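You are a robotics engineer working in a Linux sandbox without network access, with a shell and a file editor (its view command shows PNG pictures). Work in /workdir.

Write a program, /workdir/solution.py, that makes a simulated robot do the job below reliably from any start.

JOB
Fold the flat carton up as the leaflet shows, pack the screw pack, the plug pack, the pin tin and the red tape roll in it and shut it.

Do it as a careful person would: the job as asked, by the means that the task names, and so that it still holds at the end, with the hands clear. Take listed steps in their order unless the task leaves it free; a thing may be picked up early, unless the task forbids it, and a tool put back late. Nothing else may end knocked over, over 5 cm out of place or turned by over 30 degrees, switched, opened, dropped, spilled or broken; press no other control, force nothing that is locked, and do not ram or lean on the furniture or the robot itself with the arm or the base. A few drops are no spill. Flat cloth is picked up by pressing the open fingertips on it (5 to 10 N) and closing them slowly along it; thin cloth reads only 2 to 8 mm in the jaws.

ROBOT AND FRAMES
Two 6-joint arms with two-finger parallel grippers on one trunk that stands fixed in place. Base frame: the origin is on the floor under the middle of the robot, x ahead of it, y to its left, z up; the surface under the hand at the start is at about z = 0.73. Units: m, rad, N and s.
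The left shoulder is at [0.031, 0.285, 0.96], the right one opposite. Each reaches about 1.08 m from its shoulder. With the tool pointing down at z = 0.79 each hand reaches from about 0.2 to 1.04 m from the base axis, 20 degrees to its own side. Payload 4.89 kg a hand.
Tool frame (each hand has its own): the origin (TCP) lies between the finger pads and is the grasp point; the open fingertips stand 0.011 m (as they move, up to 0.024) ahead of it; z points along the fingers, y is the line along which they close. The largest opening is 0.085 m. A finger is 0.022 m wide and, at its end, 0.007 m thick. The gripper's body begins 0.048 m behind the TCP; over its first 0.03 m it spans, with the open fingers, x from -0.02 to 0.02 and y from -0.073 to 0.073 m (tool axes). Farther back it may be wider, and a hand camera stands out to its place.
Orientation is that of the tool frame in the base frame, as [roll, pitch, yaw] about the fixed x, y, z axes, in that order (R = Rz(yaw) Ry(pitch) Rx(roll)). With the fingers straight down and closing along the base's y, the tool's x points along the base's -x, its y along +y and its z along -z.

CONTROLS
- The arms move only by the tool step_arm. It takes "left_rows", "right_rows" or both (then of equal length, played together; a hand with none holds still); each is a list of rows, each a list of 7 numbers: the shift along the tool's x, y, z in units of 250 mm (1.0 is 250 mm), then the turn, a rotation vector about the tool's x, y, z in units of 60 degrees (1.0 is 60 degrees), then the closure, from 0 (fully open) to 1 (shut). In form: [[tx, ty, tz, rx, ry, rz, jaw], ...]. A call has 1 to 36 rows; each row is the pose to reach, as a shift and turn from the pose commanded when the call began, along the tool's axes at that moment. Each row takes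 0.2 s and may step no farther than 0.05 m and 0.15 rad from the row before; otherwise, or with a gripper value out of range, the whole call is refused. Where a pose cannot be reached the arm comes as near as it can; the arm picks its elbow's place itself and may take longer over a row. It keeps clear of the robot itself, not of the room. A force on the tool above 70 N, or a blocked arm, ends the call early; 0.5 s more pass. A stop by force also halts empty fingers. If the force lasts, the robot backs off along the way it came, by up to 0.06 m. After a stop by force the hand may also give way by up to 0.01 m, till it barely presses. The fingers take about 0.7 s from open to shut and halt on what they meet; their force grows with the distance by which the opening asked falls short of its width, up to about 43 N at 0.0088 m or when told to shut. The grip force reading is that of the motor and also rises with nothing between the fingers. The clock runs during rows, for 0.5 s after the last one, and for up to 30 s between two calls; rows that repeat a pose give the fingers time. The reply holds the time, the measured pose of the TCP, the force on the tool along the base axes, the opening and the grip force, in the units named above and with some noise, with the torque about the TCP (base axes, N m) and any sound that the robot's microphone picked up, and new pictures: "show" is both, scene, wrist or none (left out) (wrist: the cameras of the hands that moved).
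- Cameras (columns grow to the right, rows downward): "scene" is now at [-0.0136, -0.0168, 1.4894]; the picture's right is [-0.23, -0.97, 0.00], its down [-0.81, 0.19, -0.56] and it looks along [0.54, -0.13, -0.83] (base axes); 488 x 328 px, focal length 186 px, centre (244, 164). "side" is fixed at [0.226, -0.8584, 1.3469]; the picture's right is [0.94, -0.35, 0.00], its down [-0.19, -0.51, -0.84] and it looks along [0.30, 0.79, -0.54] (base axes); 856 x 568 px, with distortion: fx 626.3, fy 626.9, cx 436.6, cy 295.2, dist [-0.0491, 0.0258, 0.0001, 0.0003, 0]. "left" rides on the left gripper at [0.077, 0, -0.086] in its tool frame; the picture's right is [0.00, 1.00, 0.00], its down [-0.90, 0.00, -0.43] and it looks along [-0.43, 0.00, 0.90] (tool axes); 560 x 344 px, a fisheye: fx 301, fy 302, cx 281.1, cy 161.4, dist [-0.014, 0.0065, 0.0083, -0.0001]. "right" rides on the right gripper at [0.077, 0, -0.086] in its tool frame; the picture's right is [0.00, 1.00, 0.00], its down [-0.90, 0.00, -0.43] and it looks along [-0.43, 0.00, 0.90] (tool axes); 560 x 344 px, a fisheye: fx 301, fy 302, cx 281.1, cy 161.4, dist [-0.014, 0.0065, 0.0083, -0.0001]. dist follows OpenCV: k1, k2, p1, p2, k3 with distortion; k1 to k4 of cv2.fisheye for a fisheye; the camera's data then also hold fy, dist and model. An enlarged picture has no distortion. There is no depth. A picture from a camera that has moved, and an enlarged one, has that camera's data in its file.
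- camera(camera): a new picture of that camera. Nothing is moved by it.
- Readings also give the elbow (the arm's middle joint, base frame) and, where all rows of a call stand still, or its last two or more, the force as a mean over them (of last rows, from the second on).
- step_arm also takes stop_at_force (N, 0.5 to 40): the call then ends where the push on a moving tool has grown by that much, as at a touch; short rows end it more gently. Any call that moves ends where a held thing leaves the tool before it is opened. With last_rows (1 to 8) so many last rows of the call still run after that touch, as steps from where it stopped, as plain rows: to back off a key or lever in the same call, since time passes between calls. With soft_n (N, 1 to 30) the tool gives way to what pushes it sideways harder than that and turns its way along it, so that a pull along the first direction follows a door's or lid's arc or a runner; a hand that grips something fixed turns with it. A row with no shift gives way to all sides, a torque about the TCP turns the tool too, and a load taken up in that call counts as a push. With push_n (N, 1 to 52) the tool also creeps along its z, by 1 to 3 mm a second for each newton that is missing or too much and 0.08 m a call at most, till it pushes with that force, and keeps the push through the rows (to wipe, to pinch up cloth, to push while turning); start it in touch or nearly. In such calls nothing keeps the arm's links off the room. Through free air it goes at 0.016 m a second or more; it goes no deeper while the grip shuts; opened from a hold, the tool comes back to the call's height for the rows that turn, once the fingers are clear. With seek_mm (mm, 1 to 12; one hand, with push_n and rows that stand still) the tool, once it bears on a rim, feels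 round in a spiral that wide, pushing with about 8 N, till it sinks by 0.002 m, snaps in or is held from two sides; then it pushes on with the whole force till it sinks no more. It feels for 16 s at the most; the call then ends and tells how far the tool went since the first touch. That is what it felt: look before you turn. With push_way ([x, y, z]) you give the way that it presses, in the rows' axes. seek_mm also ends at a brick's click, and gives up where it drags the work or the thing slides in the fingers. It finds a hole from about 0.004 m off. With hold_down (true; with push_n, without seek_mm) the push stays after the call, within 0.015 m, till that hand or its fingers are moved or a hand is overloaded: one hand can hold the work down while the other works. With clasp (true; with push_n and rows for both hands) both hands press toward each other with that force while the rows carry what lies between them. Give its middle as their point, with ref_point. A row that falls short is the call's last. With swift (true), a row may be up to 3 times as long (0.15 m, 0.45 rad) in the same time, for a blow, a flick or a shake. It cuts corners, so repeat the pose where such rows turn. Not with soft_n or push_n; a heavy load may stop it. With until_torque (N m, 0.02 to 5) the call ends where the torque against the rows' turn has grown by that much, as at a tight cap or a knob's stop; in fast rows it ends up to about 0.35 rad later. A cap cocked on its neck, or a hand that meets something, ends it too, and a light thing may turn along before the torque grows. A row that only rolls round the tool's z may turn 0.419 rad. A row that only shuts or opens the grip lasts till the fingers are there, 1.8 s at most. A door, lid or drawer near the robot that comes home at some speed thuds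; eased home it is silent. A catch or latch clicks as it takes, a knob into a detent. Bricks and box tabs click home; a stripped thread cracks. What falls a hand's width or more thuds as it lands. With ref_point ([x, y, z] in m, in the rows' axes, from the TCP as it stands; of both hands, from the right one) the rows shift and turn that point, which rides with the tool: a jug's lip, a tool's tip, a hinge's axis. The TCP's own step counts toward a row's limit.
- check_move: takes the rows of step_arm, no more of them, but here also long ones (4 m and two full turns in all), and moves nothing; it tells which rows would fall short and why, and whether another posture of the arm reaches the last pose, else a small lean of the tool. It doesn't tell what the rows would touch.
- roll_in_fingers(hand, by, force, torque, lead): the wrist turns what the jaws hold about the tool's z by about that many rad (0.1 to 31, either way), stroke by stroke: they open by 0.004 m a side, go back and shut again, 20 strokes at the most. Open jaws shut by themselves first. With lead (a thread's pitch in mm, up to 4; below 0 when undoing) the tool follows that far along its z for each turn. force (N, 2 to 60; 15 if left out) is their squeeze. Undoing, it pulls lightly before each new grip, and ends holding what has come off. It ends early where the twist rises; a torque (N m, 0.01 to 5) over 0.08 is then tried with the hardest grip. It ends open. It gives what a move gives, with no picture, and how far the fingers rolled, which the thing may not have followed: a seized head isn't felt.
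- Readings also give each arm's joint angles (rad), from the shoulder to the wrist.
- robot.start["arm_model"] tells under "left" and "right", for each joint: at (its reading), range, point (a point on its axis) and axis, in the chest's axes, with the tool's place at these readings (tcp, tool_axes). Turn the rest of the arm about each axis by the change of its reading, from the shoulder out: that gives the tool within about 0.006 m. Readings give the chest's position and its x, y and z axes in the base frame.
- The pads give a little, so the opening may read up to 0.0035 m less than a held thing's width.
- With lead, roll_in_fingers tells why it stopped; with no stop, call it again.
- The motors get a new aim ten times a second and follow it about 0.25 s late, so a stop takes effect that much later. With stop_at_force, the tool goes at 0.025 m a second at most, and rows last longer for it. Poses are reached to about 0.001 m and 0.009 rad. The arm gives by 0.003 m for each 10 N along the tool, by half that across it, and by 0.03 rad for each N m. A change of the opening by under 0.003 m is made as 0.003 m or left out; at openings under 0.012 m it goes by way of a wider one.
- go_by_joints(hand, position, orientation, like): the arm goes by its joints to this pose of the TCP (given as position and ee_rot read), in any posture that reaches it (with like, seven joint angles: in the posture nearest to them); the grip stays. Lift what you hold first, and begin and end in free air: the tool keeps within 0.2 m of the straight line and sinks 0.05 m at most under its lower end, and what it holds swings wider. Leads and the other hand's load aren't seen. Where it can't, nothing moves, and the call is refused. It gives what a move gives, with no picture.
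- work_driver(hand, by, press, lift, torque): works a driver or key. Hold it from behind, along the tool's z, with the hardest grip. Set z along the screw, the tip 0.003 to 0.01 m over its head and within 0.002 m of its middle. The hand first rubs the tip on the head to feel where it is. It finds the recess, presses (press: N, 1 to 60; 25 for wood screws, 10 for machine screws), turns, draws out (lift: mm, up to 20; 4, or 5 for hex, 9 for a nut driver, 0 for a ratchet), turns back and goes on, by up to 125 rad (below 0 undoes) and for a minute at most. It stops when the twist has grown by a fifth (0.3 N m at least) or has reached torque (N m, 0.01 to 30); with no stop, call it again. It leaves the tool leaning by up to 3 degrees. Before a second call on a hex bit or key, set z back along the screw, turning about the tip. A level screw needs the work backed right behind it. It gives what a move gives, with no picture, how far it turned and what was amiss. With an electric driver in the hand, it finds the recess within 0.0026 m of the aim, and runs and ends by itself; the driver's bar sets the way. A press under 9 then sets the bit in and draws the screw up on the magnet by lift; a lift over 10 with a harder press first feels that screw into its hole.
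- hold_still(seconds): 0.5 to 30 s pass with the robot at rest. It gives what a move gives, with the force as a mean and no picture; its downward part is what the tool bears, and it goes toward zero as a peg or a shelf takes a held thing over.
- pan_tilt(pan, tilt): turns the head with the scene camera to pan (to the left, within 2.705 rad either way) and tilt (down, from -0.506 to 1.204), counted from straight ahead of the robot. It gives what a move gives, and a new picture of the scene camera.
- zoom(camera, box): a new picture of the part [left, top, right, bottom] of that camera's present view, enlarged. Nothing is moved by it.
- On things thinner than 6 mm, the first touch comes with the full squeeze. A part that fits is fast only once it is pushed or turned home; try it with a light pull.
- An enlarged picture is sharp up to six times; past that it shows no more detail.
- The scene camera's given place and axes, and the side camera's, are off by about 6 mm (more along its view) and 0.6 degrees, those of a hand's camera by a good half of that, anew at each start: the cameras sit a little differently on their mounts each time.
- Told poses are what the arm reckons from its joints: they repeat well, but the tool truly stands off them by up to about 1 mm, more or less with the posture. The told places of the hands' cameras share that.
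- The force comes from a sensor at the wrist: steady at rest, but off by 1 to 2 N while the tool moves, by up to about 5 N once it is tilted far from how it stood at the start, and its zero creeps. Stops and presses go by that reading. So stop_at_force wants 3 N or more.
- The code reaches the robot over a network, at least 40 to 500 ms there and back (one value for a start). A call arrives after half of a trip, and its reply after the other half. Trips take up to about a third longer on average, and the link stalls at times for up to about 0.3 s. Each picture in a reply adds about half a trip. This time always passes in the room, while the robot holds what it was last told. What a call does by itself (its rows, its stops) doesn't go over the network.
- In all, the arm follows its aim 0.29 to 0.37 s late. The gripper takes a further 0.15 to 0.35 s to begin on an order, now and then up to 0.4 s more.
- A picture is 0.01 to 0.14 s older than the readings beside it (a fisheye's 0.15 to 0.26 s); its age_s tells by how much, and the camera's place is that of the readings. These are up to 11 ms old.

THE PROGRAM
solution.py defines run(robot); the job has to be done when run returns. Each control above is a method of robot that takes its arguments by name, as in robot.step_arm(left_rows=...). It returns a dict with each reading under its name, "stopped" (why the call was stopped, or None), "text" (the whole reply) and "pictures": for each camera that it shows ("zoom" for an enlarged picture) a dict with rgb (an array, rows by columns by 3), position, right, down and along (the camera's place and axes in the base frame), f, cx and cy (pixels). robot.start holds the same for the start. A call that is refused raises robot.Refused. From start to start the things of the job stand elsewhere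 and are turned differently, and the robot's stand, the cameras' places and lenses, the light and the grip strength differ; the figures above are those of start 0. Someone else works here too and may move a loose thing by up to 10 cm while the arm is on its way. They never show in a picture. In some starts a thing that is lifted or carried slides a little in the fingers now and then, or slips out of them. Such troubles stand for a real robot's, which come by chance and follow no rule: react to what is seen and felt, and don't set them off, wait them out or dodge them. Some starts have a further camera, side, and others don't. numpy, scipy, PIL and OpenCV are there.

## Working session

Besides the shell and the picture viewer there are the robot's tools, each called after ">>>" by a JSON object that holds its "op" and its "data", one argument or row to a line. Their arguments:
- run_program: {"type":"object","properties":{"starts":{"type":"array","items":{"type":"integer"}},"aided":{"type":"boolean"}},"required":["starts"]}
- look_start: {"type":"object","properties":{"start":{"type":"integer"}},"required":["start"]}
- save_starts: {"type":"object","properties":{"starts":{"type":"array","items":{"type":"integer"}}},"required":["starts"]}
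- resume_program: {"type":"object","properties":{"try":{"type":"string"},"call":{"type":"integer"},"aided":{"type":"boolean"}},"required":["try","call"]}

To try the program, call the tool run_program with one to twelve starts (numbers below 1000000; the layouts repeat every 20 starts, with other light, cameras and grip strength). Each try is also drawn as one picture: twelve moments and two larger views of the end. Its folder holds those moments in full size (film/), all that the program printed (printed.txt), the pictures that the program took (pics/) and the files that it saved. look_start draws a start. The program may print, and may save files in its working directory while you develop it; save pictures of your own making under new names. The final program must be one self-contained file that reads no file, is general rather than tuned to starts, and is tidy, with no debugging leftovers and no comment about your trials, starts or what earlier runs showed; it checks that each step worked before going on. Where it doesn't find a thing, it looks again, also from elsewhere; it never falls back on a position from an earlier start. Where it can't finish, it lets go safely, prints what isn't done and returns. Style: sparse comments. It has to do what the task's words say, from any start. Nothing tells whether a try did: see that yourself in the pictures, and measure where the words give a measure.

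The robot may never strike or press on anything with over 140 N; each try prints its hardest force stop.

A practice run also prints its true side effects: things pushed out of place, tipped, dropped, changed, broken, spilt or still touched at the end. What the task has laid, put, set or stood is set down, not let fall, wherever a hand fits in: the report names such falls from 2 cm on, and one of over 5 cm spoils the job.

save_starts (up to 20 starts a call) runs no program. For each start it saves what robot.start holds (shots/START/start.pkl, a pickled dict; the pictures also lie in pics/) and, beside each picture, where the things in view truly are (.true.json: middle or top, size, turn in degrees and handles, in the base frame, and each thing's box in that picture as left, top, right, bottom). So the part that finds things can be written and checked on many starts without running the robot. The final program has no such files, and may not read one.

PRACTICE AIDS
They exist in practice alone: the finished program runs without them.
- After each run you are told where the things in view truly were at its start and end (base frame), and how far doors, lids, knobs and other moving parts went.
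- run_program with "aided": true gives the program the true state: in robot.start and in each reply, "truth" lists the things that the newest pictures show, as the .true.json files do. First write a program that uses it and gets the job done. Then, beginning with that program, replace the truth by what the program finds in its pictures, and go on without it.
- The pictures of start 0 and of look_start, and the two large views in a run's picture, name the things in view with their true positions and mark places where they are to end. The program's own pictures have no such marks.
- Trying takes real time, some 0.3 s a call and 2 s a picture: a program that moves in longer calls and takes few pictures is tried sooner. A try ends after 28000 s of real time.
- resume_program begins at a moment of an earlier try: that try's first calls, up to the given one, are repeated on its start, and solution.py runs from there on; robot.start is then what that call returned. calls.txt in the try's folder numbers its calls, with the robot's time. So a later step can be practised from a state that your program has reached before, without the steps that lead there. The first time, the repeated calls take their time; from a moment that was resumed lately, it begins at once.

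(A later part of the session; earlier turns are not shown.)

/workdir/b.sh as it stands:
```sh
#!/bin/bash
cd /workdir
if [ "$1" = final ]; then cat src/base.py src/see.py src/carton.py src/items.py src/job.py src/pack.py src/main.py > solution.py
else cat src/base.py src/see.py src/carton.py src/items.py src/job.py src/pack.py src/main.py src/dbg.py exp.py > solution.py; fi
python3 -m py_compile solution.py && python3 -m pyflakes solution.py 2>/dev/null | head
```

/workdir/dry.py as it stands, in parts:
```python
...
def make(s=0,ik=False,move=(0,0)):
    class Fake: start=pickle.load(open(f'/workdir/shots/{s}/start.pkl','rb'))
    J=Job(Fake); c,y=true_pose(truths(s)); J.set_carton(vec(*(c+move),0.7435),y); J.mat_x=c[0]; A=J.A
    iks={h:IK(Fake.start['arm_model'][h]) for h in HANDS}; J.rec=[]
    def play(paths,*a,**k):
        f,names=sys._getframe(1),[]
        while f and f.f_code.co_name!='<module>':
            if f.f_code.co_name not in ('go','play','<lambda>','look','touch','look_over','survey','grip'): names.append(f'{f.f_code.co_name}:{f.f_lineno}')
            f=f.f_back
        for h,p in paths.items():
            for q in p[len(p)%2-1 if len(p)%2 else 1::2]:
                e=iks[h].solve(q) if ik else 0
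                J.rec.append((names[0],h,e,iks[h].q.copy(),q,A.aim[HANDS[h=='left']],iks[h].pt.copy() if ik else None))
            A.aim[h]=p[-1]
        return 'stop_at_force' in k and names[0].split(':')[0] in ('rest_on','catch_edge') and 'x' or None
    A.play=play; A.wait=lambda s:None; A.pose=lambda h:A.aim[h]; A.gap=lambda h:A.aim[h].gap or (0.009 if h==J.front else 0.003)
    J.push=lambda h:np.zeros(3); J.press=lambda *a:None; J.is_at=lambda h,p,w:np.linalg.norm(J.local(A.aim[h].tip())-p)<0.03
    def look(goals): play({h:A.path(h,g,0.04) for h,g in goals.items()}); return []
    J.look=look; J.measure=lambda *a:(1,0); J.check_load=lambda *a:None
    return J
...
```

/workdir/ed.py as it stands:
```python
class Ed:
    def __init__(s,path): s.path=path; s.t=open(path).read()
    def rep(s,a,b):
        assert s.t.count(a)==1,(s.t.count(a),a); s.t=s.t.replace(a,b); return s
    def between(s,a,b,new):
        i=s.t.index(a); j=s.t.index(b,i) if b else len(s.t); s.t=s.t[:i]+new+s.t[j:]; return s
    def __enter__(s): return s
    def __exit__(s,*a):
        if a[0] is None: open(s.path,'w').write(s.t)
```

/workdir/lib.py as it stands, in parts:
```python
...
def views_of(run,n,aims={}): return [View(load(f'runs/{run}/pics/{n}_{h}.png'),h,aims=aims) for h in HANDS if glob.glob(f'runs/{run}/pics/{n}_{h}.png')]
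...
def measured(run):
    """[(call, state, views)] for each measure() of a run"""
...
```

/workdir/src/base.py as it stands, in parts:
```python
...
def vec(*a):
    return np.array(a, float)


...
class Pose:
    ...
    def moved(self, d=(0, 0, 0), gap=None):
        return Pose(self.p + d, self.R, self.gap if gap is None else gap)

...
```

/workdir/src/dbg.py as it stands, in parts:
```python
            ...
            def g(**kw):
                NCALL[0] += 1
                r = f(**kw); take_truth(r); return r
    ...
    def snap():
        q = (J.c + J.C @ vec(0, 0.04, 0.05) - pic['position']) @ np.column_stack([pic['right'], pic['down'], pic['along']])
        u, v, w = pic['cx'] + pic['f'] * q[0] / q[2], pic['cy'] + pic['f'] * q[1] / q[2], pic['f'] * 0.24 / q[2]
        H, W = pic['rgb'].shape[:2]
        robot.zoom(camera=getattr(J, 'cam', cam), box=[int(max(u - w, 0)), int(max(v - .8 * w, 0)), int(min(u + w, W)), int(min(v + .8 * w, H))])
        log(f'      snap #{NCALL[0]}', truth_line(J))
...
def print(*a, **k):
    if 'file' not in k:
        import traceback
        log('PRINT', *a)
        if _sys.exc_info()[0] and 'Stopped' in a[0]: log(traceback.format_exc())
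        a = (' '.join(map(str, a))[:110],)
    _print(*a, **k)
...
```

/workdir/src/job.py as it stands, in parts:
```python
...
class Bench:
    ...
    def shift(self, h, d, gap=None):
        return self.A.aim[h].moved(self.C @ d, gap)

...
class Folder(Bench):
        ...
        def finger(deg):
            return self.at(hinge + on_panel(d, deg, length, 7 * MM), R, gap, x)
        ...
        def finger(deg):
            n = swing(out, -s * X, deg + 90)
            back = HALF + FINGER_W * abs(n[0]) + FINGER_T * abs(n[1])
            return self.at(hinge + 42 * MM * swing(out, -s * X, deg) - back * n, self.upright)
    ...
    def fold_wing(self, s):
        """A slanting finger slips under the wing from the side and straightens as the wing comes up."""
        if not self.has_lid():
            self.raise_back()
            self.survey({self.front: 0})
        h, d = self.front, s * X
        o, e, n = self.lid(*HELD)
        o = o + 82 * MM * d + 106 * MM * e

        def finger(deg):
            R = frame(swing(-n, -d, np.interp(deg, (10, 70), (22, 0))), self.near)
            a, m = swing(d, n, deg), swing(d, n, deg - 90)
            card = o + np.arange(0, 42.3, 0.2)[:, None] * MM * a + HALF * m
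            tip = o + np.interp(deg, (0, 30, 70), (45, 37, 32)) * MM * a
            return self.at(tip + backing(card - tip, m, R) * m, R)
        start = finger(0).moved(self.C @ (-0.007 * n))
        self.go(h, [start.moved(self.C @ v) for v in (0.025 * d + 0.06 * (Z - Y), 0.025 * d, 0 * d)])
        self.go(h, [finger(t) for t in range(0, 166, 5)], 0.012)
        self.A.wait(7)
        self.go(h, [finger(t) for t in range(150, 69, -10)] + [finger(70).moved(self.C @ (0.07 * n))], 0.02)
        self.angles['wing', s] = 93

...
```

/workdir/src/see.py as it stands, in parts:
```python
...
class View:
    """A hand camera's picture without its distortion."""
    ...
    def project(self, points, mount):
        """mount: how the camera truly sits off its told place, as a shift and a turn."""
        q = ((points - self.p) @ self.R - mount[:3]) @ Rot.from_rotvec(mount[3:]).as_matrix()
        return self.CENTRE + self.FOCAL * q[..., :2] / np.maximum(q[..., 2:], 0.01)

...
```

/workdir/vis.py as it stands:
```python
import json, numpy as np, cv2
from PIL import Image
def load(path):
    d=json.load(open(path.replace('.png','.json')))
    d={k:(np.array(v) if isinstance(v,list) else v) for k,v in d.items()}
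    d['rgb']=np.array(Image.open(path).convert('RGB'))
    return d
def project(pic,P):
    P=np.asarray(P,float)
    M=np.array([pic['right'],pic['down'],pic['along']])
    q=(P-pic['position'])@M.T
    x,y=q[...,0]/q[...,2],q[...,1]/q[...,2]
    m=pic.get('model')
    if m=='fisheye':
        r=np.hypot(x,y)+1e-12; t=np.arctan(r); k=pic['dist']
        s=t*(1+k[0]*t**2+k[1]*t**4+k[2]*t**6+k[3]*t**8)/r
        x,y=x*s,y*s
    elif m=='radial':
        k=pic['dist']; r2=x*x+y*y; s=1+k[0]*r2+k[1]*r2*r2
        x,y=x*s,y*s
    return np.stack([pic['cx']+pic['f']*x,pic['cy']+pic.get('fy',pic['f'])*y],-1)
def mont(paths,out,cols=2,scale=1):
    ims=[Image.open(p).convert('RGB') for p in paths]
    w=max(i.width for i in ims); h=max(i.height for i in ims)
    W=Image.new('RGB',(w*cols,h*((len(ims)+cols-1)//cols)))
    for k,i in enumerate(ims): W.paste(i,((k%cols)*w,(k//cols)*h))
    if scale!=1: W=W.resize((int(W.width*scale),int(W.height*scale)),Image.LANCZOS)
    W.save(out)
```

View /workdir/pics/m.png

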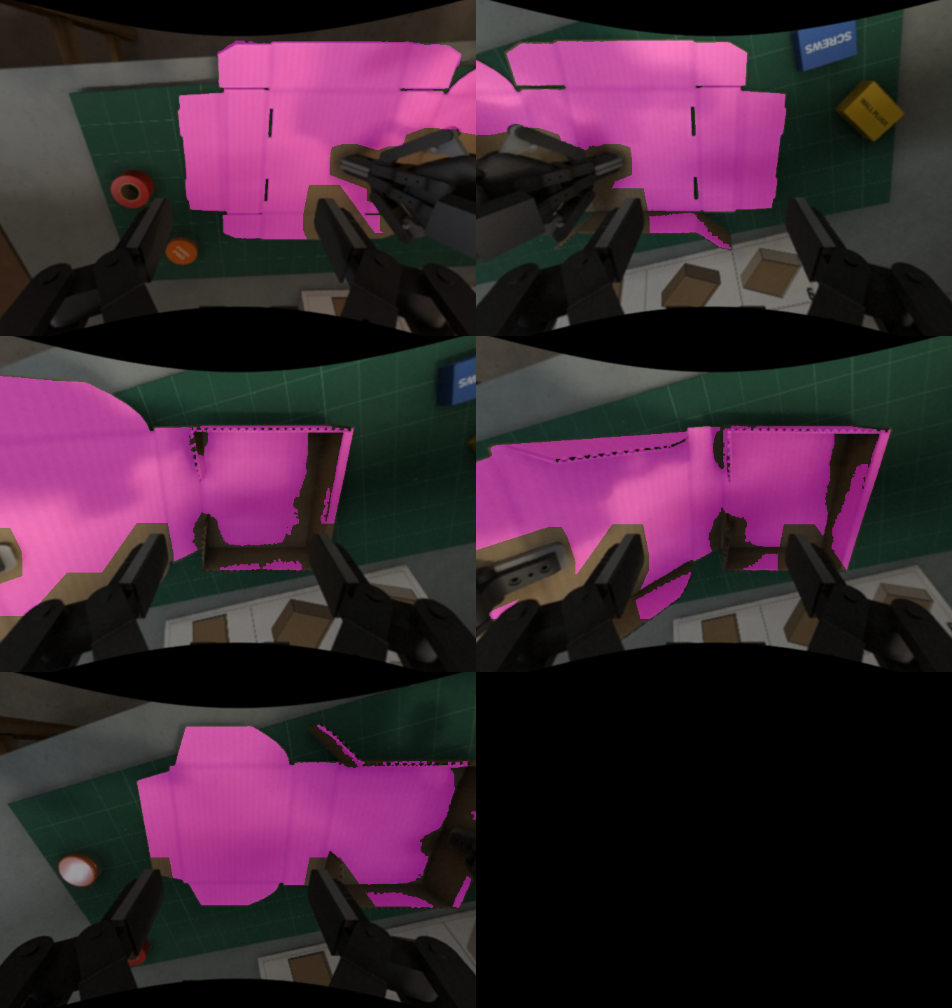

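```bash
cd /workdir && grep -nE "fold_wing|raise_back|take_lid|SURVEY" runs/044_start10/log.txt | sed -n 12,48p | cut -c1-260; echo; grep -nE "fold_wing|raise_back" runs/044_start9/log.txt | cut -c1-220; ls runs/044_start10; cat exp.py | tail -30 | cut -c1-200
```

```text
134:#129 t=337 take_lid:825<raise_back:838 | B tip=[0.3, 332.5, 216.2] F=[-1, 1, 2] gap=69.3
135:#130 t=339 take_lid:826<raise_back:838 | F tip=[0.0, -85.0, 20.3] F=[0, 0, -1] gap=9.6
136:#131 t=342 take_lid:827<raise_back:838 | B tip=[-0.1, 265.5, 144.1] F=[-1, -1, 1] gap=69.3
137:#132 t=344 take_lid:829<raise_back:838 | F tip=[0.1, -75.0, 20.2] F=[0, 1, 0] gap=9.6 | B tip=[-0.1, 231.0, 152.3] F=[0, -1, 2] gap=30.9
138:#133 t=346 take_lid:831<raise_back:838 | B tip=[-0.1, 207.0, 127.5] F=[0, -1, 1] gap=25.2
139:#134 t=348 take_lid:832<raise_back:838 | B tip=[-0.3, 208.6, 126.8] F=[-1, -5, 1] gap=3.6 ERR=2mm,1d oF=[0, 5, 0]
140:#135 t=351 raise_back:839<attempt:1070 | B tip=[0.0, 80.8, 181.4] F=[-1, -4, -2] gap=3.3
141:#137 t=358 raise_back:841<attempt:1070 | B tip=[-0.5, 210.1, 126.4] F=[0, -3, -1] gap=2.7 ERR=2mm,0d oF=[0, 5, 0]
143:#139 t=362 let_go_front:798<raise_back:843 | F tip=[0.2, -75.4, 100.1] F=[0, 1, 1] gap=30.3
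145:   SURVEY moved=(1.1,-4.2,0.2) share=0.98 be+=85 be-=85 ba=35 li=7 || true-est=(0.7,1.2,-0.1) fr=89 to=92 in=87 ba=35 li=11 s+=90 fe+=90 be+=95 s-=90 fe-=90 be-=93
146:#141 t=368 fold_wing:861<attempt:1070 | F tip=[-127.9, 214.0, 85.5] F=[1, 1, -2] gap=0.0
147:#142 t=376 fold_wing:862<attempt:1070 | F tip=[-53.1, 182.7, 116.6] F=[1, 2, -4] gap=0.0
148:#144 t=387 fold_wing:864<attempt:1070 | F tip=[-109.1, 123.9, 172.2] F=[0, 1, -1] gap=0.0
150:   SURVEY moved=(0.4,-1.5,0.2) share=0.81 w-=65 be+=85 be-=83 ba=34 li=11 || true-est=(0.3,1.7,-0.3) fr=89 to=92 in=87 ba=35 li=11 s+=90 fe+=90 be+=95 s-=90 fe-=90 be-=93 w-=76
151:#146 t=394 fold_wing:861<attempt:1070 | F tip=[-127.2, 214.1, 85.8] F=[1, 0, -2] gap=0.0
152:#147 t=402 fold_wing:862<attempt:1070 | F tip=[-52.4, 182.8, 116.7] F=[1, 2, -4] gap=0.0
153:#149 t=413 fold_wing:864<attempt:1070 | F tip=[-109.3, 124.6, 172.9] F=[0, 0, -2] gap=0.0
155:   SURVEY moved=(-0.2,0.4,-0.0) share=0.82 w-=75 be+=85 be-=83 ba=33 li=13 || true-est=(0.5,1.2,-0.3) fr=89 to=92 in=87 ba=35 li=11 s+=90 fe+=90 be+=95 s-=90 fe-=90 be-=93 w-=76
156:#151 t=420 fold_wing:861<attempt:1070 | F tip=[126.4, 214.4, 85.3] F=[0, 1, -1] gap=0.0
157:#152 t=427 fold_wing:862<attempt:1070 | F tip=[51.4, 182.5, 116.7] F=[0, 3, -5] gap=0.0 oF=[-1, -1, 4]
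158:#154 t=438 fold_wing:864<attempt:1070 | F tip=[108.1, 124.6, 172.6] F=[1, 1, -2] gap=0.0
160:   SURVEY moved=(-0.1,-0.0,-0.1) share=0.87 w+=76 w-=76 be+=85 be-=82 ba=33 li=13 || true-est=(0.6,2.2,-0.2) fr=89 to=92 in=87 ba=35 li=11 s+=90 fe+=90 be+=95 w+=75 s-=90 fe-=90 be-=93 w-=76
173:   SURVEY moved=(-0.0,-0.2,0.0) share=0.90 w+=75 w-=82 be+=85 be-=82 ba=34 li=4 fl=55 || true-est=(-0.4,0.4,-0.3) fr=89 to=91 in=89 ba=35 li=11 fl=54 s+=90 fe+=90 be+=95 w+=75 s-=90 fe-=90 be-=93 w-=76
184:   SURVEY moved=(-1.1,-0.1,0.2) share=0.65 w+=75 w-=82 be+=85 be-=82 ba=34 li=4 fl=55 || true-est=(0.7,0.5,-0.4) fr=89 to=91 in=89 ba=35 li=11 fl=54 s+=90 fe+=90 be+=95 w+=75 s-=90 fe-=90 be-=93 w-=76
190:   SURVEY moved=(0.0,-0.9,-0.5) share=0.91 w+=76 w-=82 be+=85 be-=83 ba=33 li=3 fl=55 || true-est=(0.7,0.4,0.1) fr=89 to=91 in=89 ba=28 li=11 fl=54 s+=90 fe+=90 be+=94 w+=75 s-=90 fe-=90 be-=93 w-=76
201:   SURVEY moved=(-0.5,-0.8,-0.2) share=0.62 w+=76 w-=82 be+=85 be-=84 ba=31 li=3 fl=55 || true-est=(1.2,1.2,0.3) fr=89 to=91 in=89 ba=28 li=10 fl=54 s+=90 fe+=90 be+=94 w+=75 s-=90 fe-=90 be-=93 w-=76
207:   SURVEY moved=(0.4,0.9,0.2) share=0.92 w+=76 w-=82 be+=85 be-=84 ba=32 li=5 fl=55 || true-est=(-0.2,0.3,0.1) fr=89 to=91 in=89 ba=28 li=10 fl=54 s+=90 fe+=90 be+=94 w+=75 s-=90 fe-=90 be-=93 w-=76
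220:   SURVEY moved=(0.9,-0.4,-0.0) share=0.93 w+=76 w-=82 be+=85 be-=85 ba=32 li=5 fl=55 || true-est=(-1.0,0.7,0.1) fr=89 to=91 in=89 ba=28 li=10 fl=54 s+=90 fe+=90 be+=94 w+=75 s-=90 fe-=90 be-=93 w-=76
222:   SURVEY moved=(-0.0,-0.2,-0.0) share=0.92 w+=76 w-=82 be+=85 be-=85 ba=30 li=6 fl=55 || true-est=(-1.0,0.9,0.1) fr=89 to=91 in=89 ba=28 li=10 fl=54 s+=90 fe+=90 be+=94 w+=75 s-=90 fe-=90 be-=93 w-=76
224:   SURVEY moved=(0.3,0.4,0.1) share=0.92 w+=76 w-=82 be+=85 be-=85 ba=30 li=5 fl=55 || true-est=(-1.3,0.6,0.0) fr=89 to=91 in=89 ba=28 li=10 fl=54 s+=90 fe+=90 be+=94 w+=75 s-=90 fe-=90 be-=93 w-=76
236:   SURVEY moved=(0.5,-0.4,0.0) share=0.74 w+=76 w-=82 be+=85 be-=85 ba=28 li=10 fl=55 || true-est=(-1.8,1.0,-0.0) fr=89 to=91 in=89 ba=28 li=10 fl=54 s+=90 fe+=90 be+=94 w+=75 s-=90 fe-=90 be-=93 w-=76
242:   SURVEY moved=(-0.4,0.2,-0.1) share=0.94 w+=76 w-=82 be+=85 be-=85 ba=28 li=10 fl=55 || true-est=(-1.4,0.8,0.1) fr=89 to=91 in=89 ba=28 li=10 fl=54 s+=90 fe+=90 be+=94 w+=75 s-=90 fe-=90 be-=93 w-=76
253:   SURVEY moved=(0.7,-0.1,0.0) share=0.64 w+=76 w-=82 be+=85 be-=85 ba=28 li=10 fl=55 || true-est=(-2.1,0.8,0.0) fr=89 to=91 in=89 ba=28 li=10 fl=54 s+=90 fe+=90 be+=94 w+=75 s-=90 fe-=90 be-=93 w-=76
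259:   SURVEY moved=(-0.9,-0.1,-0.0) share=0.89 w+=76 w-=82 be+=85 be-=86 ba=29 li=10 fl=55 || true-est=(-1.2,0.9,0.1) fr=89 to=91 in=89 ba=28 li=10 fl=54 s+=90 fe+=90 be+=94 w+=75 s-=90 fe-=90 be-=93 w-=76
261:   SURVEY moved=(-0.7,1.0,0.1) share=0.92 w+=75 w-=81 be+=85 be-=87 ba=29 li=10 fl=55 || true-est=(-0.5,-0.0,-0.0) fr=89 to=91 in=89 ba=28 li=10 fl=54 s+=90 fe+=90 be+=94 w+=75 s-=90 fe-=90 be-=93 w-=76

133:#128 t=316 take_lid:825<raise_back:838 | B tip=[0.6, 332.5, 215.8] F=[-1, -1, 0] gap=69.1
134:#129 t=318 take_lid:826<raise_back:838 | F tip=[0.6, -85.8, 19.2] F=[-1, -1, 0] gap=9.6
135:#130 t=320 take_lid:827<raise_back:838 | B tip=[-0.0, 265.4, 143.1] F=[-1, -1, 0] gap=69.1
136:#131 t=323 take_lid:829<raise_back:838 | F tip=[0.0, -76.6, 20.2] F=[0, 0, -1] gap=9.6 | B tip=[0.5, 230.5, 152.0] F=[-1, -2, 2] gap=30.0
137:#132 t=325 take_lid:831<raise_back:838 | B tip=[-0.0, 205.8, 127.1] F=[-1, -2, 1] gap=24.5
138:#133 t=327 take_lid:832<raise_back:838 | B tip=[-0.0, 206.2, 126.7] F=[-1, -4, 0] gap=3.1
139:#134 t=329 raise_back:839<attempt:1070 | B tip=[0.1, 79.8, 180.6] F=[1, -2, 0] gap=2.9
140:#136 t=336 raise_back:841<attempt:1070 | B tip=[-0.4, 208.4, 125.0] F=[-1, 0, 0] gap=2.9
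142:#138 t=339 let_go_front:798<raise_back:843 | F tip=[0.9, -76.0, 100.8] F=[0, -1, 0] gap=30.5
145:#140 t=345 fold_wing:861<attempt:1070 | F tip=[-127.5, 214.2, 87.0] F=[0, 0, 0] gap=0.0
146:#141 t=353 fold_wing:862<attempt:1070 | F tip=[-53.7, 182.5, 117.7] F=[2, 2, 0] gap=0.0 ERR=3mm,0d oF=[-4, -2, 0]
147:#143 t=364 fold_wing:864<attempt:1070 | F tip=[-109.7, 124.3, 173.8] F=[0, -1, 1] gap=0.0
150:#145 t=370 fold_wing:861<attempt:1070 | F tip=[127.4, 214.4, 85.4] F=[0, -1, 1] gap=0.0
151:#146 t=378 fold_wing:862<attempt:1070 | F tip=[52.3, 183.1, 116.2] F=[-2, 2, -2] gap=0.0
152:#148 t=389 fold_wing:864<attempt:1070 | F tip=[109.0, 124.3, 172.3] F=[-1, 0, 1] gap=0.0
calls.txt
film
film.png
log.txt
pics
printed.txt
solution.py
states.pkl
BLOB = b'gASVuQYAAAAAAAB9lCiMBm1vdW50c5R9lCiMBGxlZnSUjBZudW1weS5fY29yZS5tdWx0aWFycmF5lIwMX3JlY29uc3RydWN0lJOUjAVudW1weZSMB25kYXJyYXmUk5RLAIWUQwFilIeUUpQoSwFLBoWUaAeMBWR0eXBllJOUjAJmOJSJiIeUUpQoSwOMATy
def run(robot):
    P = robot.start['pictures']; one = next(iter(P.values()))
    for h in HANDS: P.setdefault(h, one)
    P['side'] = {'position': [0.6797, -0.5941, 1.5921], 'right': [0.9395, 0.3425, 0.0], 'down': [0.2741, -0.752, -0.5994], 'along': [-0.2053, 0.5632, -0.8004], 'f': 476.1, 'cx': 436.6, 'cy': 295.2, 'r
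    J = Job(robot); restore(J, BLOB, 128); J.cam = 'side'
    F, B = J.front, J.back; far, near = J.sides
    go=J.go
    def slow(h,g,*a,**k):
        if isinstance(g,list) and len(g)>5:
            for i in range(0,len(g),3): go(h,g[i:i+3],*a,**k); (J.snap() if i>=21 or len(g)<20 else None)
        else: go(h,g,*a,**k)
    J.go=slow
    J.raise_back(); J.survey({F:0.03})
    J.fold_wing(far); J.snap()

    log('END', truth_line(J), items_line(J))
```

```bash
cd /workdir && python3 res.py 044_start10 140 <<'E'
go=J.go; n=[0]
def slow(h,g,*a,**k):
    n[0]+=1
    if n[0]==3:
        J.snap()
        for i in range(0,len(g),2): go(h,g[i:i+2],*a,**k); J.snap()
    else: go(h,g,*a,**k); J.snap()
J.go=slow
J.fold_wing(far)
E
bash b.sh
```

```text
t 364 pic 175
['139 361.5 s step_arm\n', '140 364.4 s step_arm\n', '141 368.1 s step_arm\n']
```

>>> {"op": "resume_program", "data": {
  "try": "044_start10",
  "call": 140,
  "aided": true
}}

```text
start 10: the program ran to its end; ended at 393 s after 16 calls; force stops 0; side effects: flat box lid is still touched; flat box flap is still touched; picture: runs/048_start10/film.png
truly, at the start (base frame, m): flat carton middle [0.573, 0.092, 0.743], turned -180.0 degrees; screw pack middle [0.623, 0.333, 0.752], turned 131.0 degrees; flat carton inside top [0.573, 0.09, 0.745], turned -180.0 degrees; plug pack middle [0.662, 0.436, 0.748], turned -85.0 degrees; pin tin middle [0.59, -0.277, 0.751], turned 165.0 degrees; red tape roll middle [0.603, -0.39, 0.748], turned -169.0 degrees; flat carton lid flap middle [0.573, -0.206, 0.743], turned to 0.0 degrees (shut 90.0, open 0.0); flat carton right lid wing middle [0.472, -0.115, 0.743], turned to 0.0 degrees (shut 90.0, open 0.0); flat carton lid middle [0.573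, -0.112, 0.743], turned to 0.0 degrees (shut 90.0, open 0.0); flat carton left lid wing middle [0.674, -0.115, 0.743], turned to 0.0 degrees (shut 90.0, open 0.0); flat carton inner wall middle [0.573, 0.252, 0.743], turned to 0.0 degrees (shut 90.0, open 0.0); flat carton back wall middle [0.573, -0.013, 0.743], turned to -0.0 degrees (shut 90.0, open 0.0); flat carton right back ear middle [0.462, -0.012, 0.743], turned to 0.0 degrees (shut 90.0, open 0.0); flat carton wall top middle [0.573, 0.224, 0.743], turned to 0.0 degrees (shut 90.0, open 0.0); flat carton front wall middle [0.573, 0.196, 0.743], turned to -0.0 degrees (shut 90.0, open 0.0); flat carton left front ear middle [0.685, 0.197, 0.743], turned to -0.0 degrees (shut 90.0, open 0.0)
truly, at the end (base frame, m): flat carton middle [0.573, 0.094, 0.744], turned -180.0 degrees; screw pack middle [0.623, 0.333, 0.752], turned 131.0 degrees; flat carton inside top [0.573, 0.093, 0.745], turned -180.0 degrees; plug pack middle [0.663, 0.438, 0.747], turned -88.0 degrees; pin tin middle [0.59, -0.277, 0.751], turned 165.0 degrees; red tape roll middle [0.603, -0.391, 0.748], turned -169.0 degrees; flat carton lid flap middle [0.575, -0.142, 0.894], turned to -0.3 degrees (shut 90.0, open 0.0); flat carton lid middle [0.575, -0.077, 0.826], turned to 11.5 degrees (shut 90.0, open 0.0); flat carton left lid wing middle [0.661, -0.065, 0.841], turned to 76.4 degrees (shut 90.0, open 0.0); flat carton right lid wing middle [0.473, -0.08, 0.829], turned to 0.0 degrees (shut 90.0, open 0.0); flat carton left back ear middle [0.632, 0.021, 0.768], turned to 93.1 degrees (shut 90.0, open 0.0); flat carton back wall middle [0.574, -0.005, 0.758], turned to 34.8 degrees (shut 90.0, open 0.0); flat carton left side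 middle [0.66, 0.095, 0.769], turned to 90.5 degrees (shut 90.0, open 0.0); flat carton right back ear middle [0.515, 0.021, 0.769], turned to 94.7 degrees (shut 90.0, open 0.0); flat carton leaflet middle [0.863, 0.039, 0.863], turned -89.0 degrees; flat carton board middle [0.583, 0.02, 0.736], turned -90.0 degrees
truly, parts that move: flat carton lid flap turns from 90 (shut) to 0 (open) degrees: 0 at the start, -0.3 to 0.1 on the way, -0.3 at the end; flat carton right lid wing turns from 90 (shut) to 0 (open) degrees: 0 at the start, 0 to 0 on the way, 0 at the end; flat carton lid turns from 90 (shut) to 0 (open) degrees: 0 at the start, 0 to 16 on the way, 11.5 at the end; flat carton left lid wing turns from 90 (shut) to 0 (open) degrees: 0 at the start, 0 to 159.2 on the way, 76.4 at the end; flat carton inner wall turns from 90 (shut) to 0 (open) degrees: 0 at the start, 0 to 86.8 on the way, 86.8 at the end; flat carton back wall turns from 90 (shut) to 0 (open) degrees: -0 at the start, -0 to 35.6 on the way, 34.8 at the end; flat carton right back ear turns from 90 (shut) to 0 (open) degrees: 0 at the start, 0 to 94.7 on the way, 94.7 at the end; flat carton wall top turns from 90 (shut) to 0 (open) degrees: 0 at the start, 0 to 92.4 on the way, 92.4 at the end
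```

```bash
cd /workdir && cut -c1-230 runs/048_start10/log.txt | sed 's/fr=89.*ba=/ba=/; s/s+=.*be-=9.//' ; ls runs/048_start10/pics | tail -30 | tr '\n' ' '
```

```text
#141 t=368 slow:1325<fold_wing:880 | F tip=[-127.5, 214.4, 85.4] F=[1, 1, -2] gap=0.0
      snap #142 true-est=(0.7,1.2,-0.1) to=92 in=87 ba=36 li=10 
#143 t=376 slow:1325<fold_wing:881 | F tip=[-53.7, 182.7, 116.4] F=[1, 3, -4] gap=0.0
      snap #144 true-est=(0.7,0.2,-0.1) tilt1 to=92 in=87 ba=34 li=12  w-=159
      snap #146 true-est=(0.7,0.2,-0.1) to=92 in=87 ba=34 li=12  w-=159
#147 t=386 slow:1324<fold_wing:883 | F tip=[-63.9, 172.4, 126.7] F=[1, 2, -2] gap=0.0
      snap #148 true-est=(0.7,1.2,-0.1) to=92 in=87 ba=35 li=12  w-=134
#149 t=387 slow:1324<fold_wing:883 | F tip=[-76.1, 167.9, 131.2] F=[0, 3, -3] gap=0.0
      snap #150 true-est=(-0.3,1.2,-0.1) tilt1 to=92 in=87 ba=34 li=13  w-=115
#151 t=389 slow:1324<fold_wing:883 | F tip=[-89.4, 166.3, 132.2] F=[0, 4, -5] gap=0.0 ERR=3mm,0d oF=[0, -3, 4]
      snap #152 true-est=(-1.3,1.2,-1.1) tilt1 to=92 in=87 ba=33 li=14  w-=97
#153 t=390 slow:1324<fold_wing:883 | F tip=[-103.6, 169.0, 130.1] F=[2, 7, -6] gap=0.0 ERR=4mm,0d oF=[-1, -6, 5]
      snap #154 true-est=(-2.3,1.2,-1.1) tilt2 to=92 in=87 ba=31 li=16  w-=78
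#155 t=393 slow:1324<fold_wing:883 | F tip=[-109.9, 124.0, 172.6] F=[1, 1, -2] gap=0.0
      snap #156 true-est=(0.7,1.2,-0.1) to=92 in=87 ba=35 li=12  w-=76
END true-est=(0.7,1.2,-0.1) to=92 in=87 ba=35 li=12  w-=76 scre=[-50, -238, 9],0 plug=[-90, -343, 4],15 pin =[-15, 372, 8],0 red =[-28, 486, 5],22
177_left.json 177_left.png 179_zoom.json 179_zoom.png 181_zoom.json 181_zoom.png 184_zoom.json 184_zoom.png 186_zoom.json 186_zoom.png 188_zoom.json 188_zoom.png 190_zoom.json 190_zoom.png 192_zoom.json 192_zoom.png 194_zoom.json 194_zoom.png 
```

```bash
cd /workdir && python3 - <<'E'
from ed import Ed
with Ed('src/job.py') as e:
    e.rep("np.interp(deg, (0, 30, 70), (45, 37, 32))","np.interp(deg, (0, 30, 70, 100, 140), (45, 37, 32, 32, 27))")
    e.rep("        self.go(h, [finger(t) for t in range(150, 69, -10)] + [finger(70).moved(self.C @ (0.07 * n))], 0.02)\n",
          "        self.go(h, [self.shift(h, 0.05 * n + 0.012 * d), self.shift(h, 0.09 * n + 0.012 * d)], 0.01)\n")
E
sed -n '/ITEM pin/,$p' runs/044_start8/log.txt | cut -c1-210 | sed 's/fr=[0-9]* to.*in=[0-9]* //; s/s+=.*be+=[0-9]*//; s/s-=.*be-=[0-9]*//' | head -60; cat runs/044_start8/printed.txt
```

```text
   ITEM pin tin right [ 0.814 -0.297  0.751] tilt 3 share 0.97 (array([-0.4,  0.4,  0.3]), 0)
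#207 t=600 look:535<take:1001 | B tip=[-170.6, 321.1, 57.1] F=[0, 0, 0] gap=65.5
#208 t=601 take:1006<pack:1060 | B tip=[-170.6, 320.8, 35.4] F=[0, 0, 0] gap=65.5
#209 t=604 touch:502<take:1007 | B tip=[-172.5, 321.3, 7.6] F=[0, 0, 0] gap=65.5
#210 t=606 grip:505<take:1011 | B tip=[-172.5, 321.4, 3.7] F=[-1, 0, 0] gap=47.5
#211 t=608 carry:1036<pack:1061 | B tip=[-172.3, 321.2, 84.9] F=[-1, 0, 1] gap=41.9 ERR=322mm,87d STOP stopped in row 6 (right hand): the held thing left the tool;
PRINT Trying again: the pin tin slipped
#212 t=610 withdraw:530<attempt:1073 | B tip=[-171.2, 321.1, 214.9] F=[0, 0, 0] gap=41.9
#213 t=614 look:535<look_over:551 | B tip=[30.3, 0.0, 158.6] F=[0, 1, 0] gap=84.8
   SURVEY moved=(-1.2,0.3,-0.0) share=0.91 w+=129 w-=98 be+=85 be-=87 ba=34 li=2 fl=55 || true-est=(1.1,-0.0,-0.3) ba=35 fl=58  w+=97  w-=97
#214 t=618 park:959<find_item:970 | B tip=[195.6, 348.4, 257.5] F=[0, 1, 0] gap=84.8
#215 t=622 look:535<find_item:975 | F tip=[56.2, -77.7, 150.2] F=[0, 0, 0] gap=85.0
#216 t=625 look:535<find_item:975 | F tip=[56.5, -77.4, 149.1] F=[0, 0, 0] gap=85.0
#217 t=629 look:535<look_out:545 | F tip=[67.9, -160.6, 307.1] F=[0, 1, -1] gap=85.0 | B tip=[89.3, 177.4, 307.3] F=[0, 1, 0] gap=84.8
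#218 t=632 park:959<find_item:970 | B tip=[196.0, 348.5, 257.1] F=[0, 1, 0] gap=84.8
#219 t=635 look:535<find_item:975 | F tip=[36.1, -83.4, 149.7] F=[0, 0, 0] gap=85.0
#220 t=639 look:535<find_item:975 | F tip=[37.6, -82.8, 149.4] F=[0, 0, 0] gap=85.0
#221 t=642 look:535<look_out:545 | F tip=[-100.5, -280.7, 307.3] F=[1, 1, -1] gap=85.0 | B tip=[-63.7, 317.4, 306.6] F=[0, 1, 0] gap=84.8
#222 t=645 park:959<find_item:970 | F tip=[153.7, -370.2, 256.2] F=[0, 0, -1] gap=85.0
#223 t=649 look:535<find_item:975 | B tip=[-167.3, 326.2, 149.4] F=[0, 0, 0] gap=84.8
#224 t=652 look:535<find_item:975 | B tip=[-168.1, 325.9, 149.6] F=[0, 1, 0] gap=84.8
   ITEM pin tin right [ 0.81  -0.303  0.75 ] tilt 3 share 0.96 (array([-0.7, -0.3,  0.5]), 0)
#225 t=657 look:535<take:1001 | B tip=[-164.3, 325.5, 57.1] F=[0, 0, 0] gap=65.5
PRINT Trying again: the pin tin has moved
#226 t=660 withdraw:530<attempt:1073 | B tip=[-162.8, 324.5, 186.9] F=[0, 0, 1] gap=65.5
#227 t=663 look:535<look_over:551 | B tip=[28.8, -0.6, 159.0] F=[0, 1, 0] gap=83.5
   SURVEY moved=(0.1,0.4,-0.0) share=0.97 w+=129 w-=98 be+=85 be-=87 ba=34 li=3 fl=55 || true-est=(1.0,-0.4,-0.3) ba=35 fl=58  w+=97  w-=97
#228 t=667 park:959<find_item:970 | B tip=[195.3, 348.8, 255.9] F=[0, 1, 0] gap=83.5
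#229 t=671 look:535<find_item:975 | F tip=[60.4, -77.4, 150.5] F=[0, 0, -1] gap=85.0
#230 t=674 look:535<find_item:975 | F tip=[59.5, -77.8, 149.6] F=[0, 0, 0] gap=85.0
#231 t=678 look:535<look_out:545 | F tip=[66.7, -160.5, 306.7] F=[0, 0, -1] gap=85.0 | B tip=[89.4, 177.9, 306.1] F=[0, 1, 0] gap=83.5
#232 t=681 park:959<find_item:970 | B tip=[194.7, 349.6, 256.1] F=[0, 0, 0] gap=83.5
#233 t=684 look:535<find_item:975 | F tip=[41.4, -84.8, 149.1] F=[0, -1, -1] gap=85.0
#234 t=688 look:535<find_item:975 | F tip=[41.4, -84.9, 149.4] F=[0, -1, 0] gap=85.0
#235 t=691 look:535<look_out:545 | F tip=[-100.7, -280.4, 307.6] F=[0, 1, 0] gap=85.0 | B tip=[-64.9, 315.3, 306.5] F=[0, 1, 0] gap=83.5 ERR=2mm,0d
#236 t=694 park:959<find_item:970 | F tip=[153.6, -369.1, 256.2] F=[1, 0, -1] gap=85.0
#237 t=698 look:535<find_item:975 | B tip=[-102.6, 269.9, 149.2] F=[0, 1, 0] gap=83.5
#238 t=701 look:535<find_item:975 | B tip=[-102.3, 269.9, 148.6] F=[0, 1, 0] gap=83.5
   ITEM pin tin right [ 0.743 -0.251  0.751] tilt 2 share 0.87 (array([-0.5,  0.2,  0.2]), 0)
#239 t=707 look:535<take:1001 | B tip=[-101.9, 270.6, 58.3] F=[0, -1, -1] gap=66.4
#240 t=708 take:1006<pack:1060 | B tip=[-101.1, 270.8, 35.9] F=[0, -1, 0] gap=66.4
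#241 t=711 touch:502<take:1007 | B tip=[-102.7, 270.3, 8.0] F=[0, 0, -1] gap=66.4
#242 t=713 grip:505<take:1011 | B tip=[-102.7, 270.4, 3.7] F=[0, 1, 0] gap=47.2
#243 t=720 carry:1036<pack:1061 | B tip=[-154.4, 61.5, 84.1] F=[0, 0, 0] gap=42.5 ERR=127mm,0d STOP stopped in row 31 (right hand): the held thing left the tool
PRINT Trying again: the pin tin slipped
#244 t=722 withdraw:530<attempt:1073 | B tip=[-154.1, 61.1, 213.8] F=[0, 0, 0] gap=42.5
#245 t=727 look:535<look_over:551 | B tip=[30.3, 0.2, 158.7] F=[0, 1, 0] gap=85.0
   SURVEY moved=(8.1,-32.4,1.2) share=0.79 w+=130 w-=98 be+=85 be-=87 ba=33 li=2 fl=55 || true-est=(0.4,0.3,0.5) ba=7 fl=58  w+=97  w-=95
#246 t=730 look:535<look_over:551 | B tip=[30.4, -0.6, 158.3] F=[0, 1, 0] gap=85.0
   SURVEY moved=(-0.1,0.2,-0.3) share=0.78 w+=130 w-=98 be+=85 be-=87 ba=29 li=-2 fl=55 || true-est=(0.5,0.1,0.7) ba=7 fl=58  w+=97  w-=95
#247 t=732 look:535<look_over:551 | B tip=[29.7, 40.2, 159.5] F=[0, 1, -1] gap=85.0
   SURVEY moved=(0.1,-0.4,0.1) share=0.74 w+=129 w-=98 be+=85 be-=88 ba=25 li=-5 fl=55 || true-est=(0.4,0.5,0.6) ba=7 fl=58  w+=97  w-=95
#248 t=736 park:959<find_item:970 | B tip=[190.7, 346.9, 255.1] F=[0, 1, 0] gap=85.0
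#249 t=739 look:535<find_item:975 | F tip=[61.8, -80.6, 149.7] F=[0, 0, -1] gap=85.0
#250 t=742 look:535<find_item:975 | F tip=[61.7, -80.6, 149.7] F=[0, 0, 0] gap=85.0
#251 t=746 park:959<find_item:970 | F tip=[136.7, -370.9, 256.5] F=[0, -1, 0] gap=85.0
#252 t=749 look:535<find_item:975 | B tip=[238.6, 240.4, 148.0] F=[0, 0, 0] gap=85.0
#253 t=752 look:535<find_item:975 | B tip=[239.2, 240.2, 149.1] F=[0, 0, 0] gap=85.0
#254 t=754 park:959<find_item:970 | F tip=[136.6, -370.9, 256.5] F=[0, -1, 0] gap=85.0
#255 t=758 look:535<find_item:975 | B tip=[227.1, 380.6, 150.7] F=[0, 1, -1] gap=85.0
Trying again: the pin tin slipped
Trying again: the pin tin has moved
Trying again: the pin tin slipped
Trying again: the pin tin was not found
Trying again: the pin tin was not found
Trying again: the pin tin was not found
Stopped: it did not work in several tries. Not done: pack the four things, shut the lid
```

View /workdir/runs/044_start8/film.png

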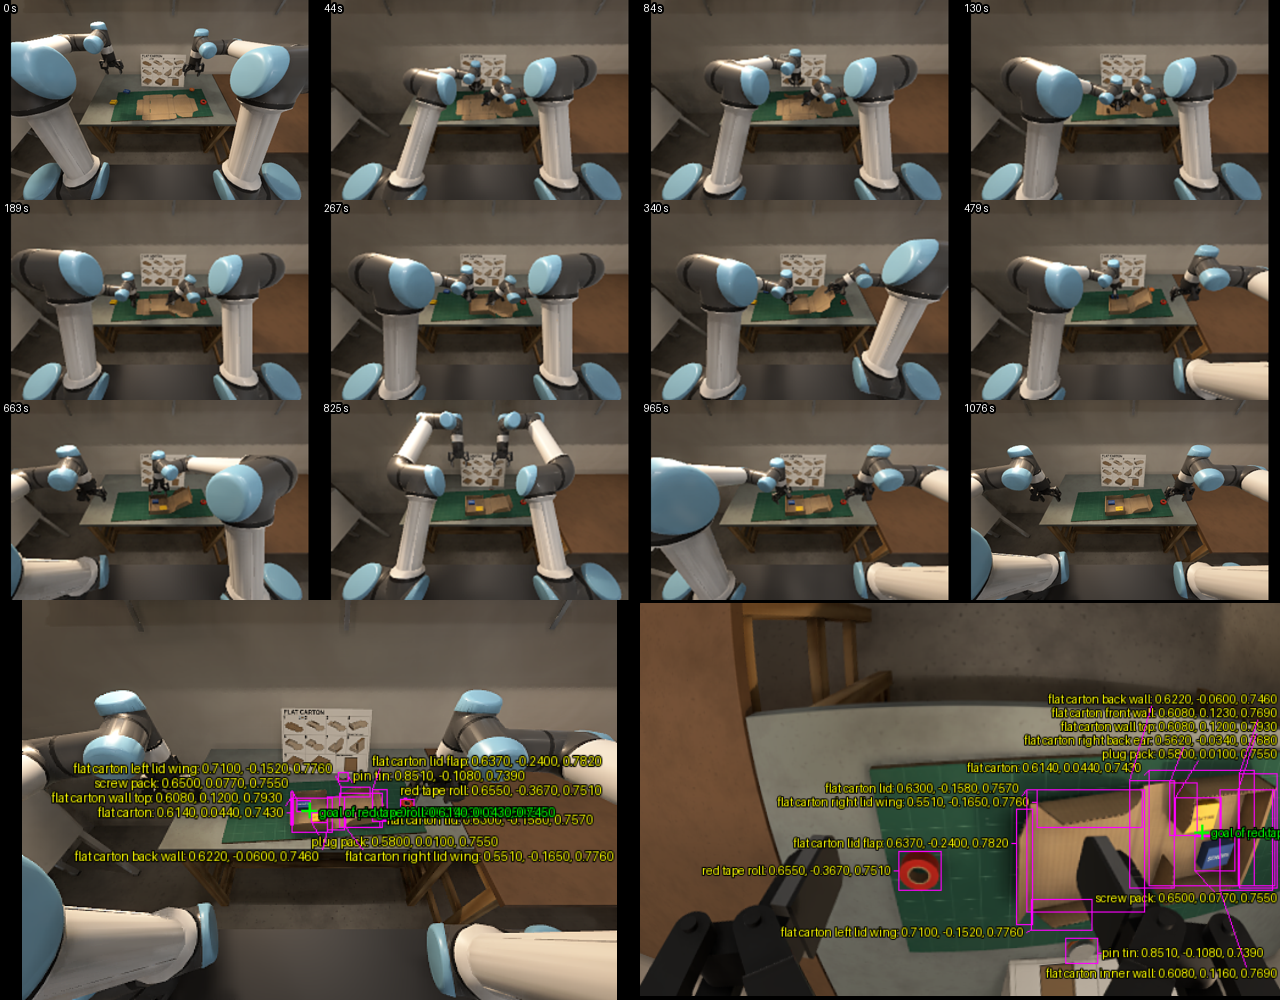

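```bash
cd /workdir && python3 - <<'E'
from lib import *
import pickle
run='044_start8'; M,pic=measured(run); P=vec(0.851,-0.108,0.739); ims=[]
for c in sorted(pic):
    if c<244: continue
    for v in views_of(run,'%03d'%pic[c]):
        u=v.project(P,np.zeros(6)); x,y=map(int,u)
        if 50<x<750 and 50<y<470 and v.seen[y,x]:
            im=np.uint8(v.rgb*255)[y-45:y+45,x-45:x+45]; im=cv2.resize(im,None,fx=2,fy=2); cv2.putText(im,str(c),(2,14),0,.5,(255,255,0)); ims.append(im)
print(len(ims)); ims=ims[:14]
while len(ims)%7: ims.append(ims[0]*0)
cv2.imwrite('pics/m.png',np.vstack([np.hstack(ims[i:i+7]) for i in range(0,len(ims),7)])[:,:,::-1])
s=pickle.load(open('shots/8/start.pkl','rb'))
print([j['range'] for j in s['arm_model']['left']['joints']] if 'joints' in s['arm_model']['left'] else s['arm_model']['left'])
E
```

```text
10
{'at': [-0.06109, 0.33022, 0.0, 1.46136, 1.79141, 1.5708, -0.06126], 'range': [[-2.96706, 2.96706], [-1.65806, 1.95477], [0.0, 0.0], [0.03491, 2.86234], [-1.15192, 4.76475], [-2.96706, 2.96706], [-3.05433, 3.05433]], 'point': [[0.06, 0.42, 0.0], [0.0684, 0.2823, 0.0], [0.0684, 0.2823, 0.0], [0.198, 0.4214, 0.402], [0.5798, 0.4448, 0.3162], [0.5875, 0.318, 0.3162], [0.6873, 0.3241, 0.2161]], 'axis': [[0.0, 0.0, -1.0], [-0.0611, 0.9981, 0.0], [0.0, 0.0, 0.0], [-0.0611, 0.9981, 0.0], [0.0611, -0.9981, 0.0], [0.9981, 0.0611, -0.0003], [0.0003, 0.0001, 1.0]], 'slides': [False, False, False, False, False, False, False], 'tcp': [0.6873, 0.3241, 0.0741], 'tool_axes': [[-1.0, 0.0002, 0.0003], [0.0002, 1.0, -0.0001], [-0.0003, -0.0001, -1.0]]}
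```

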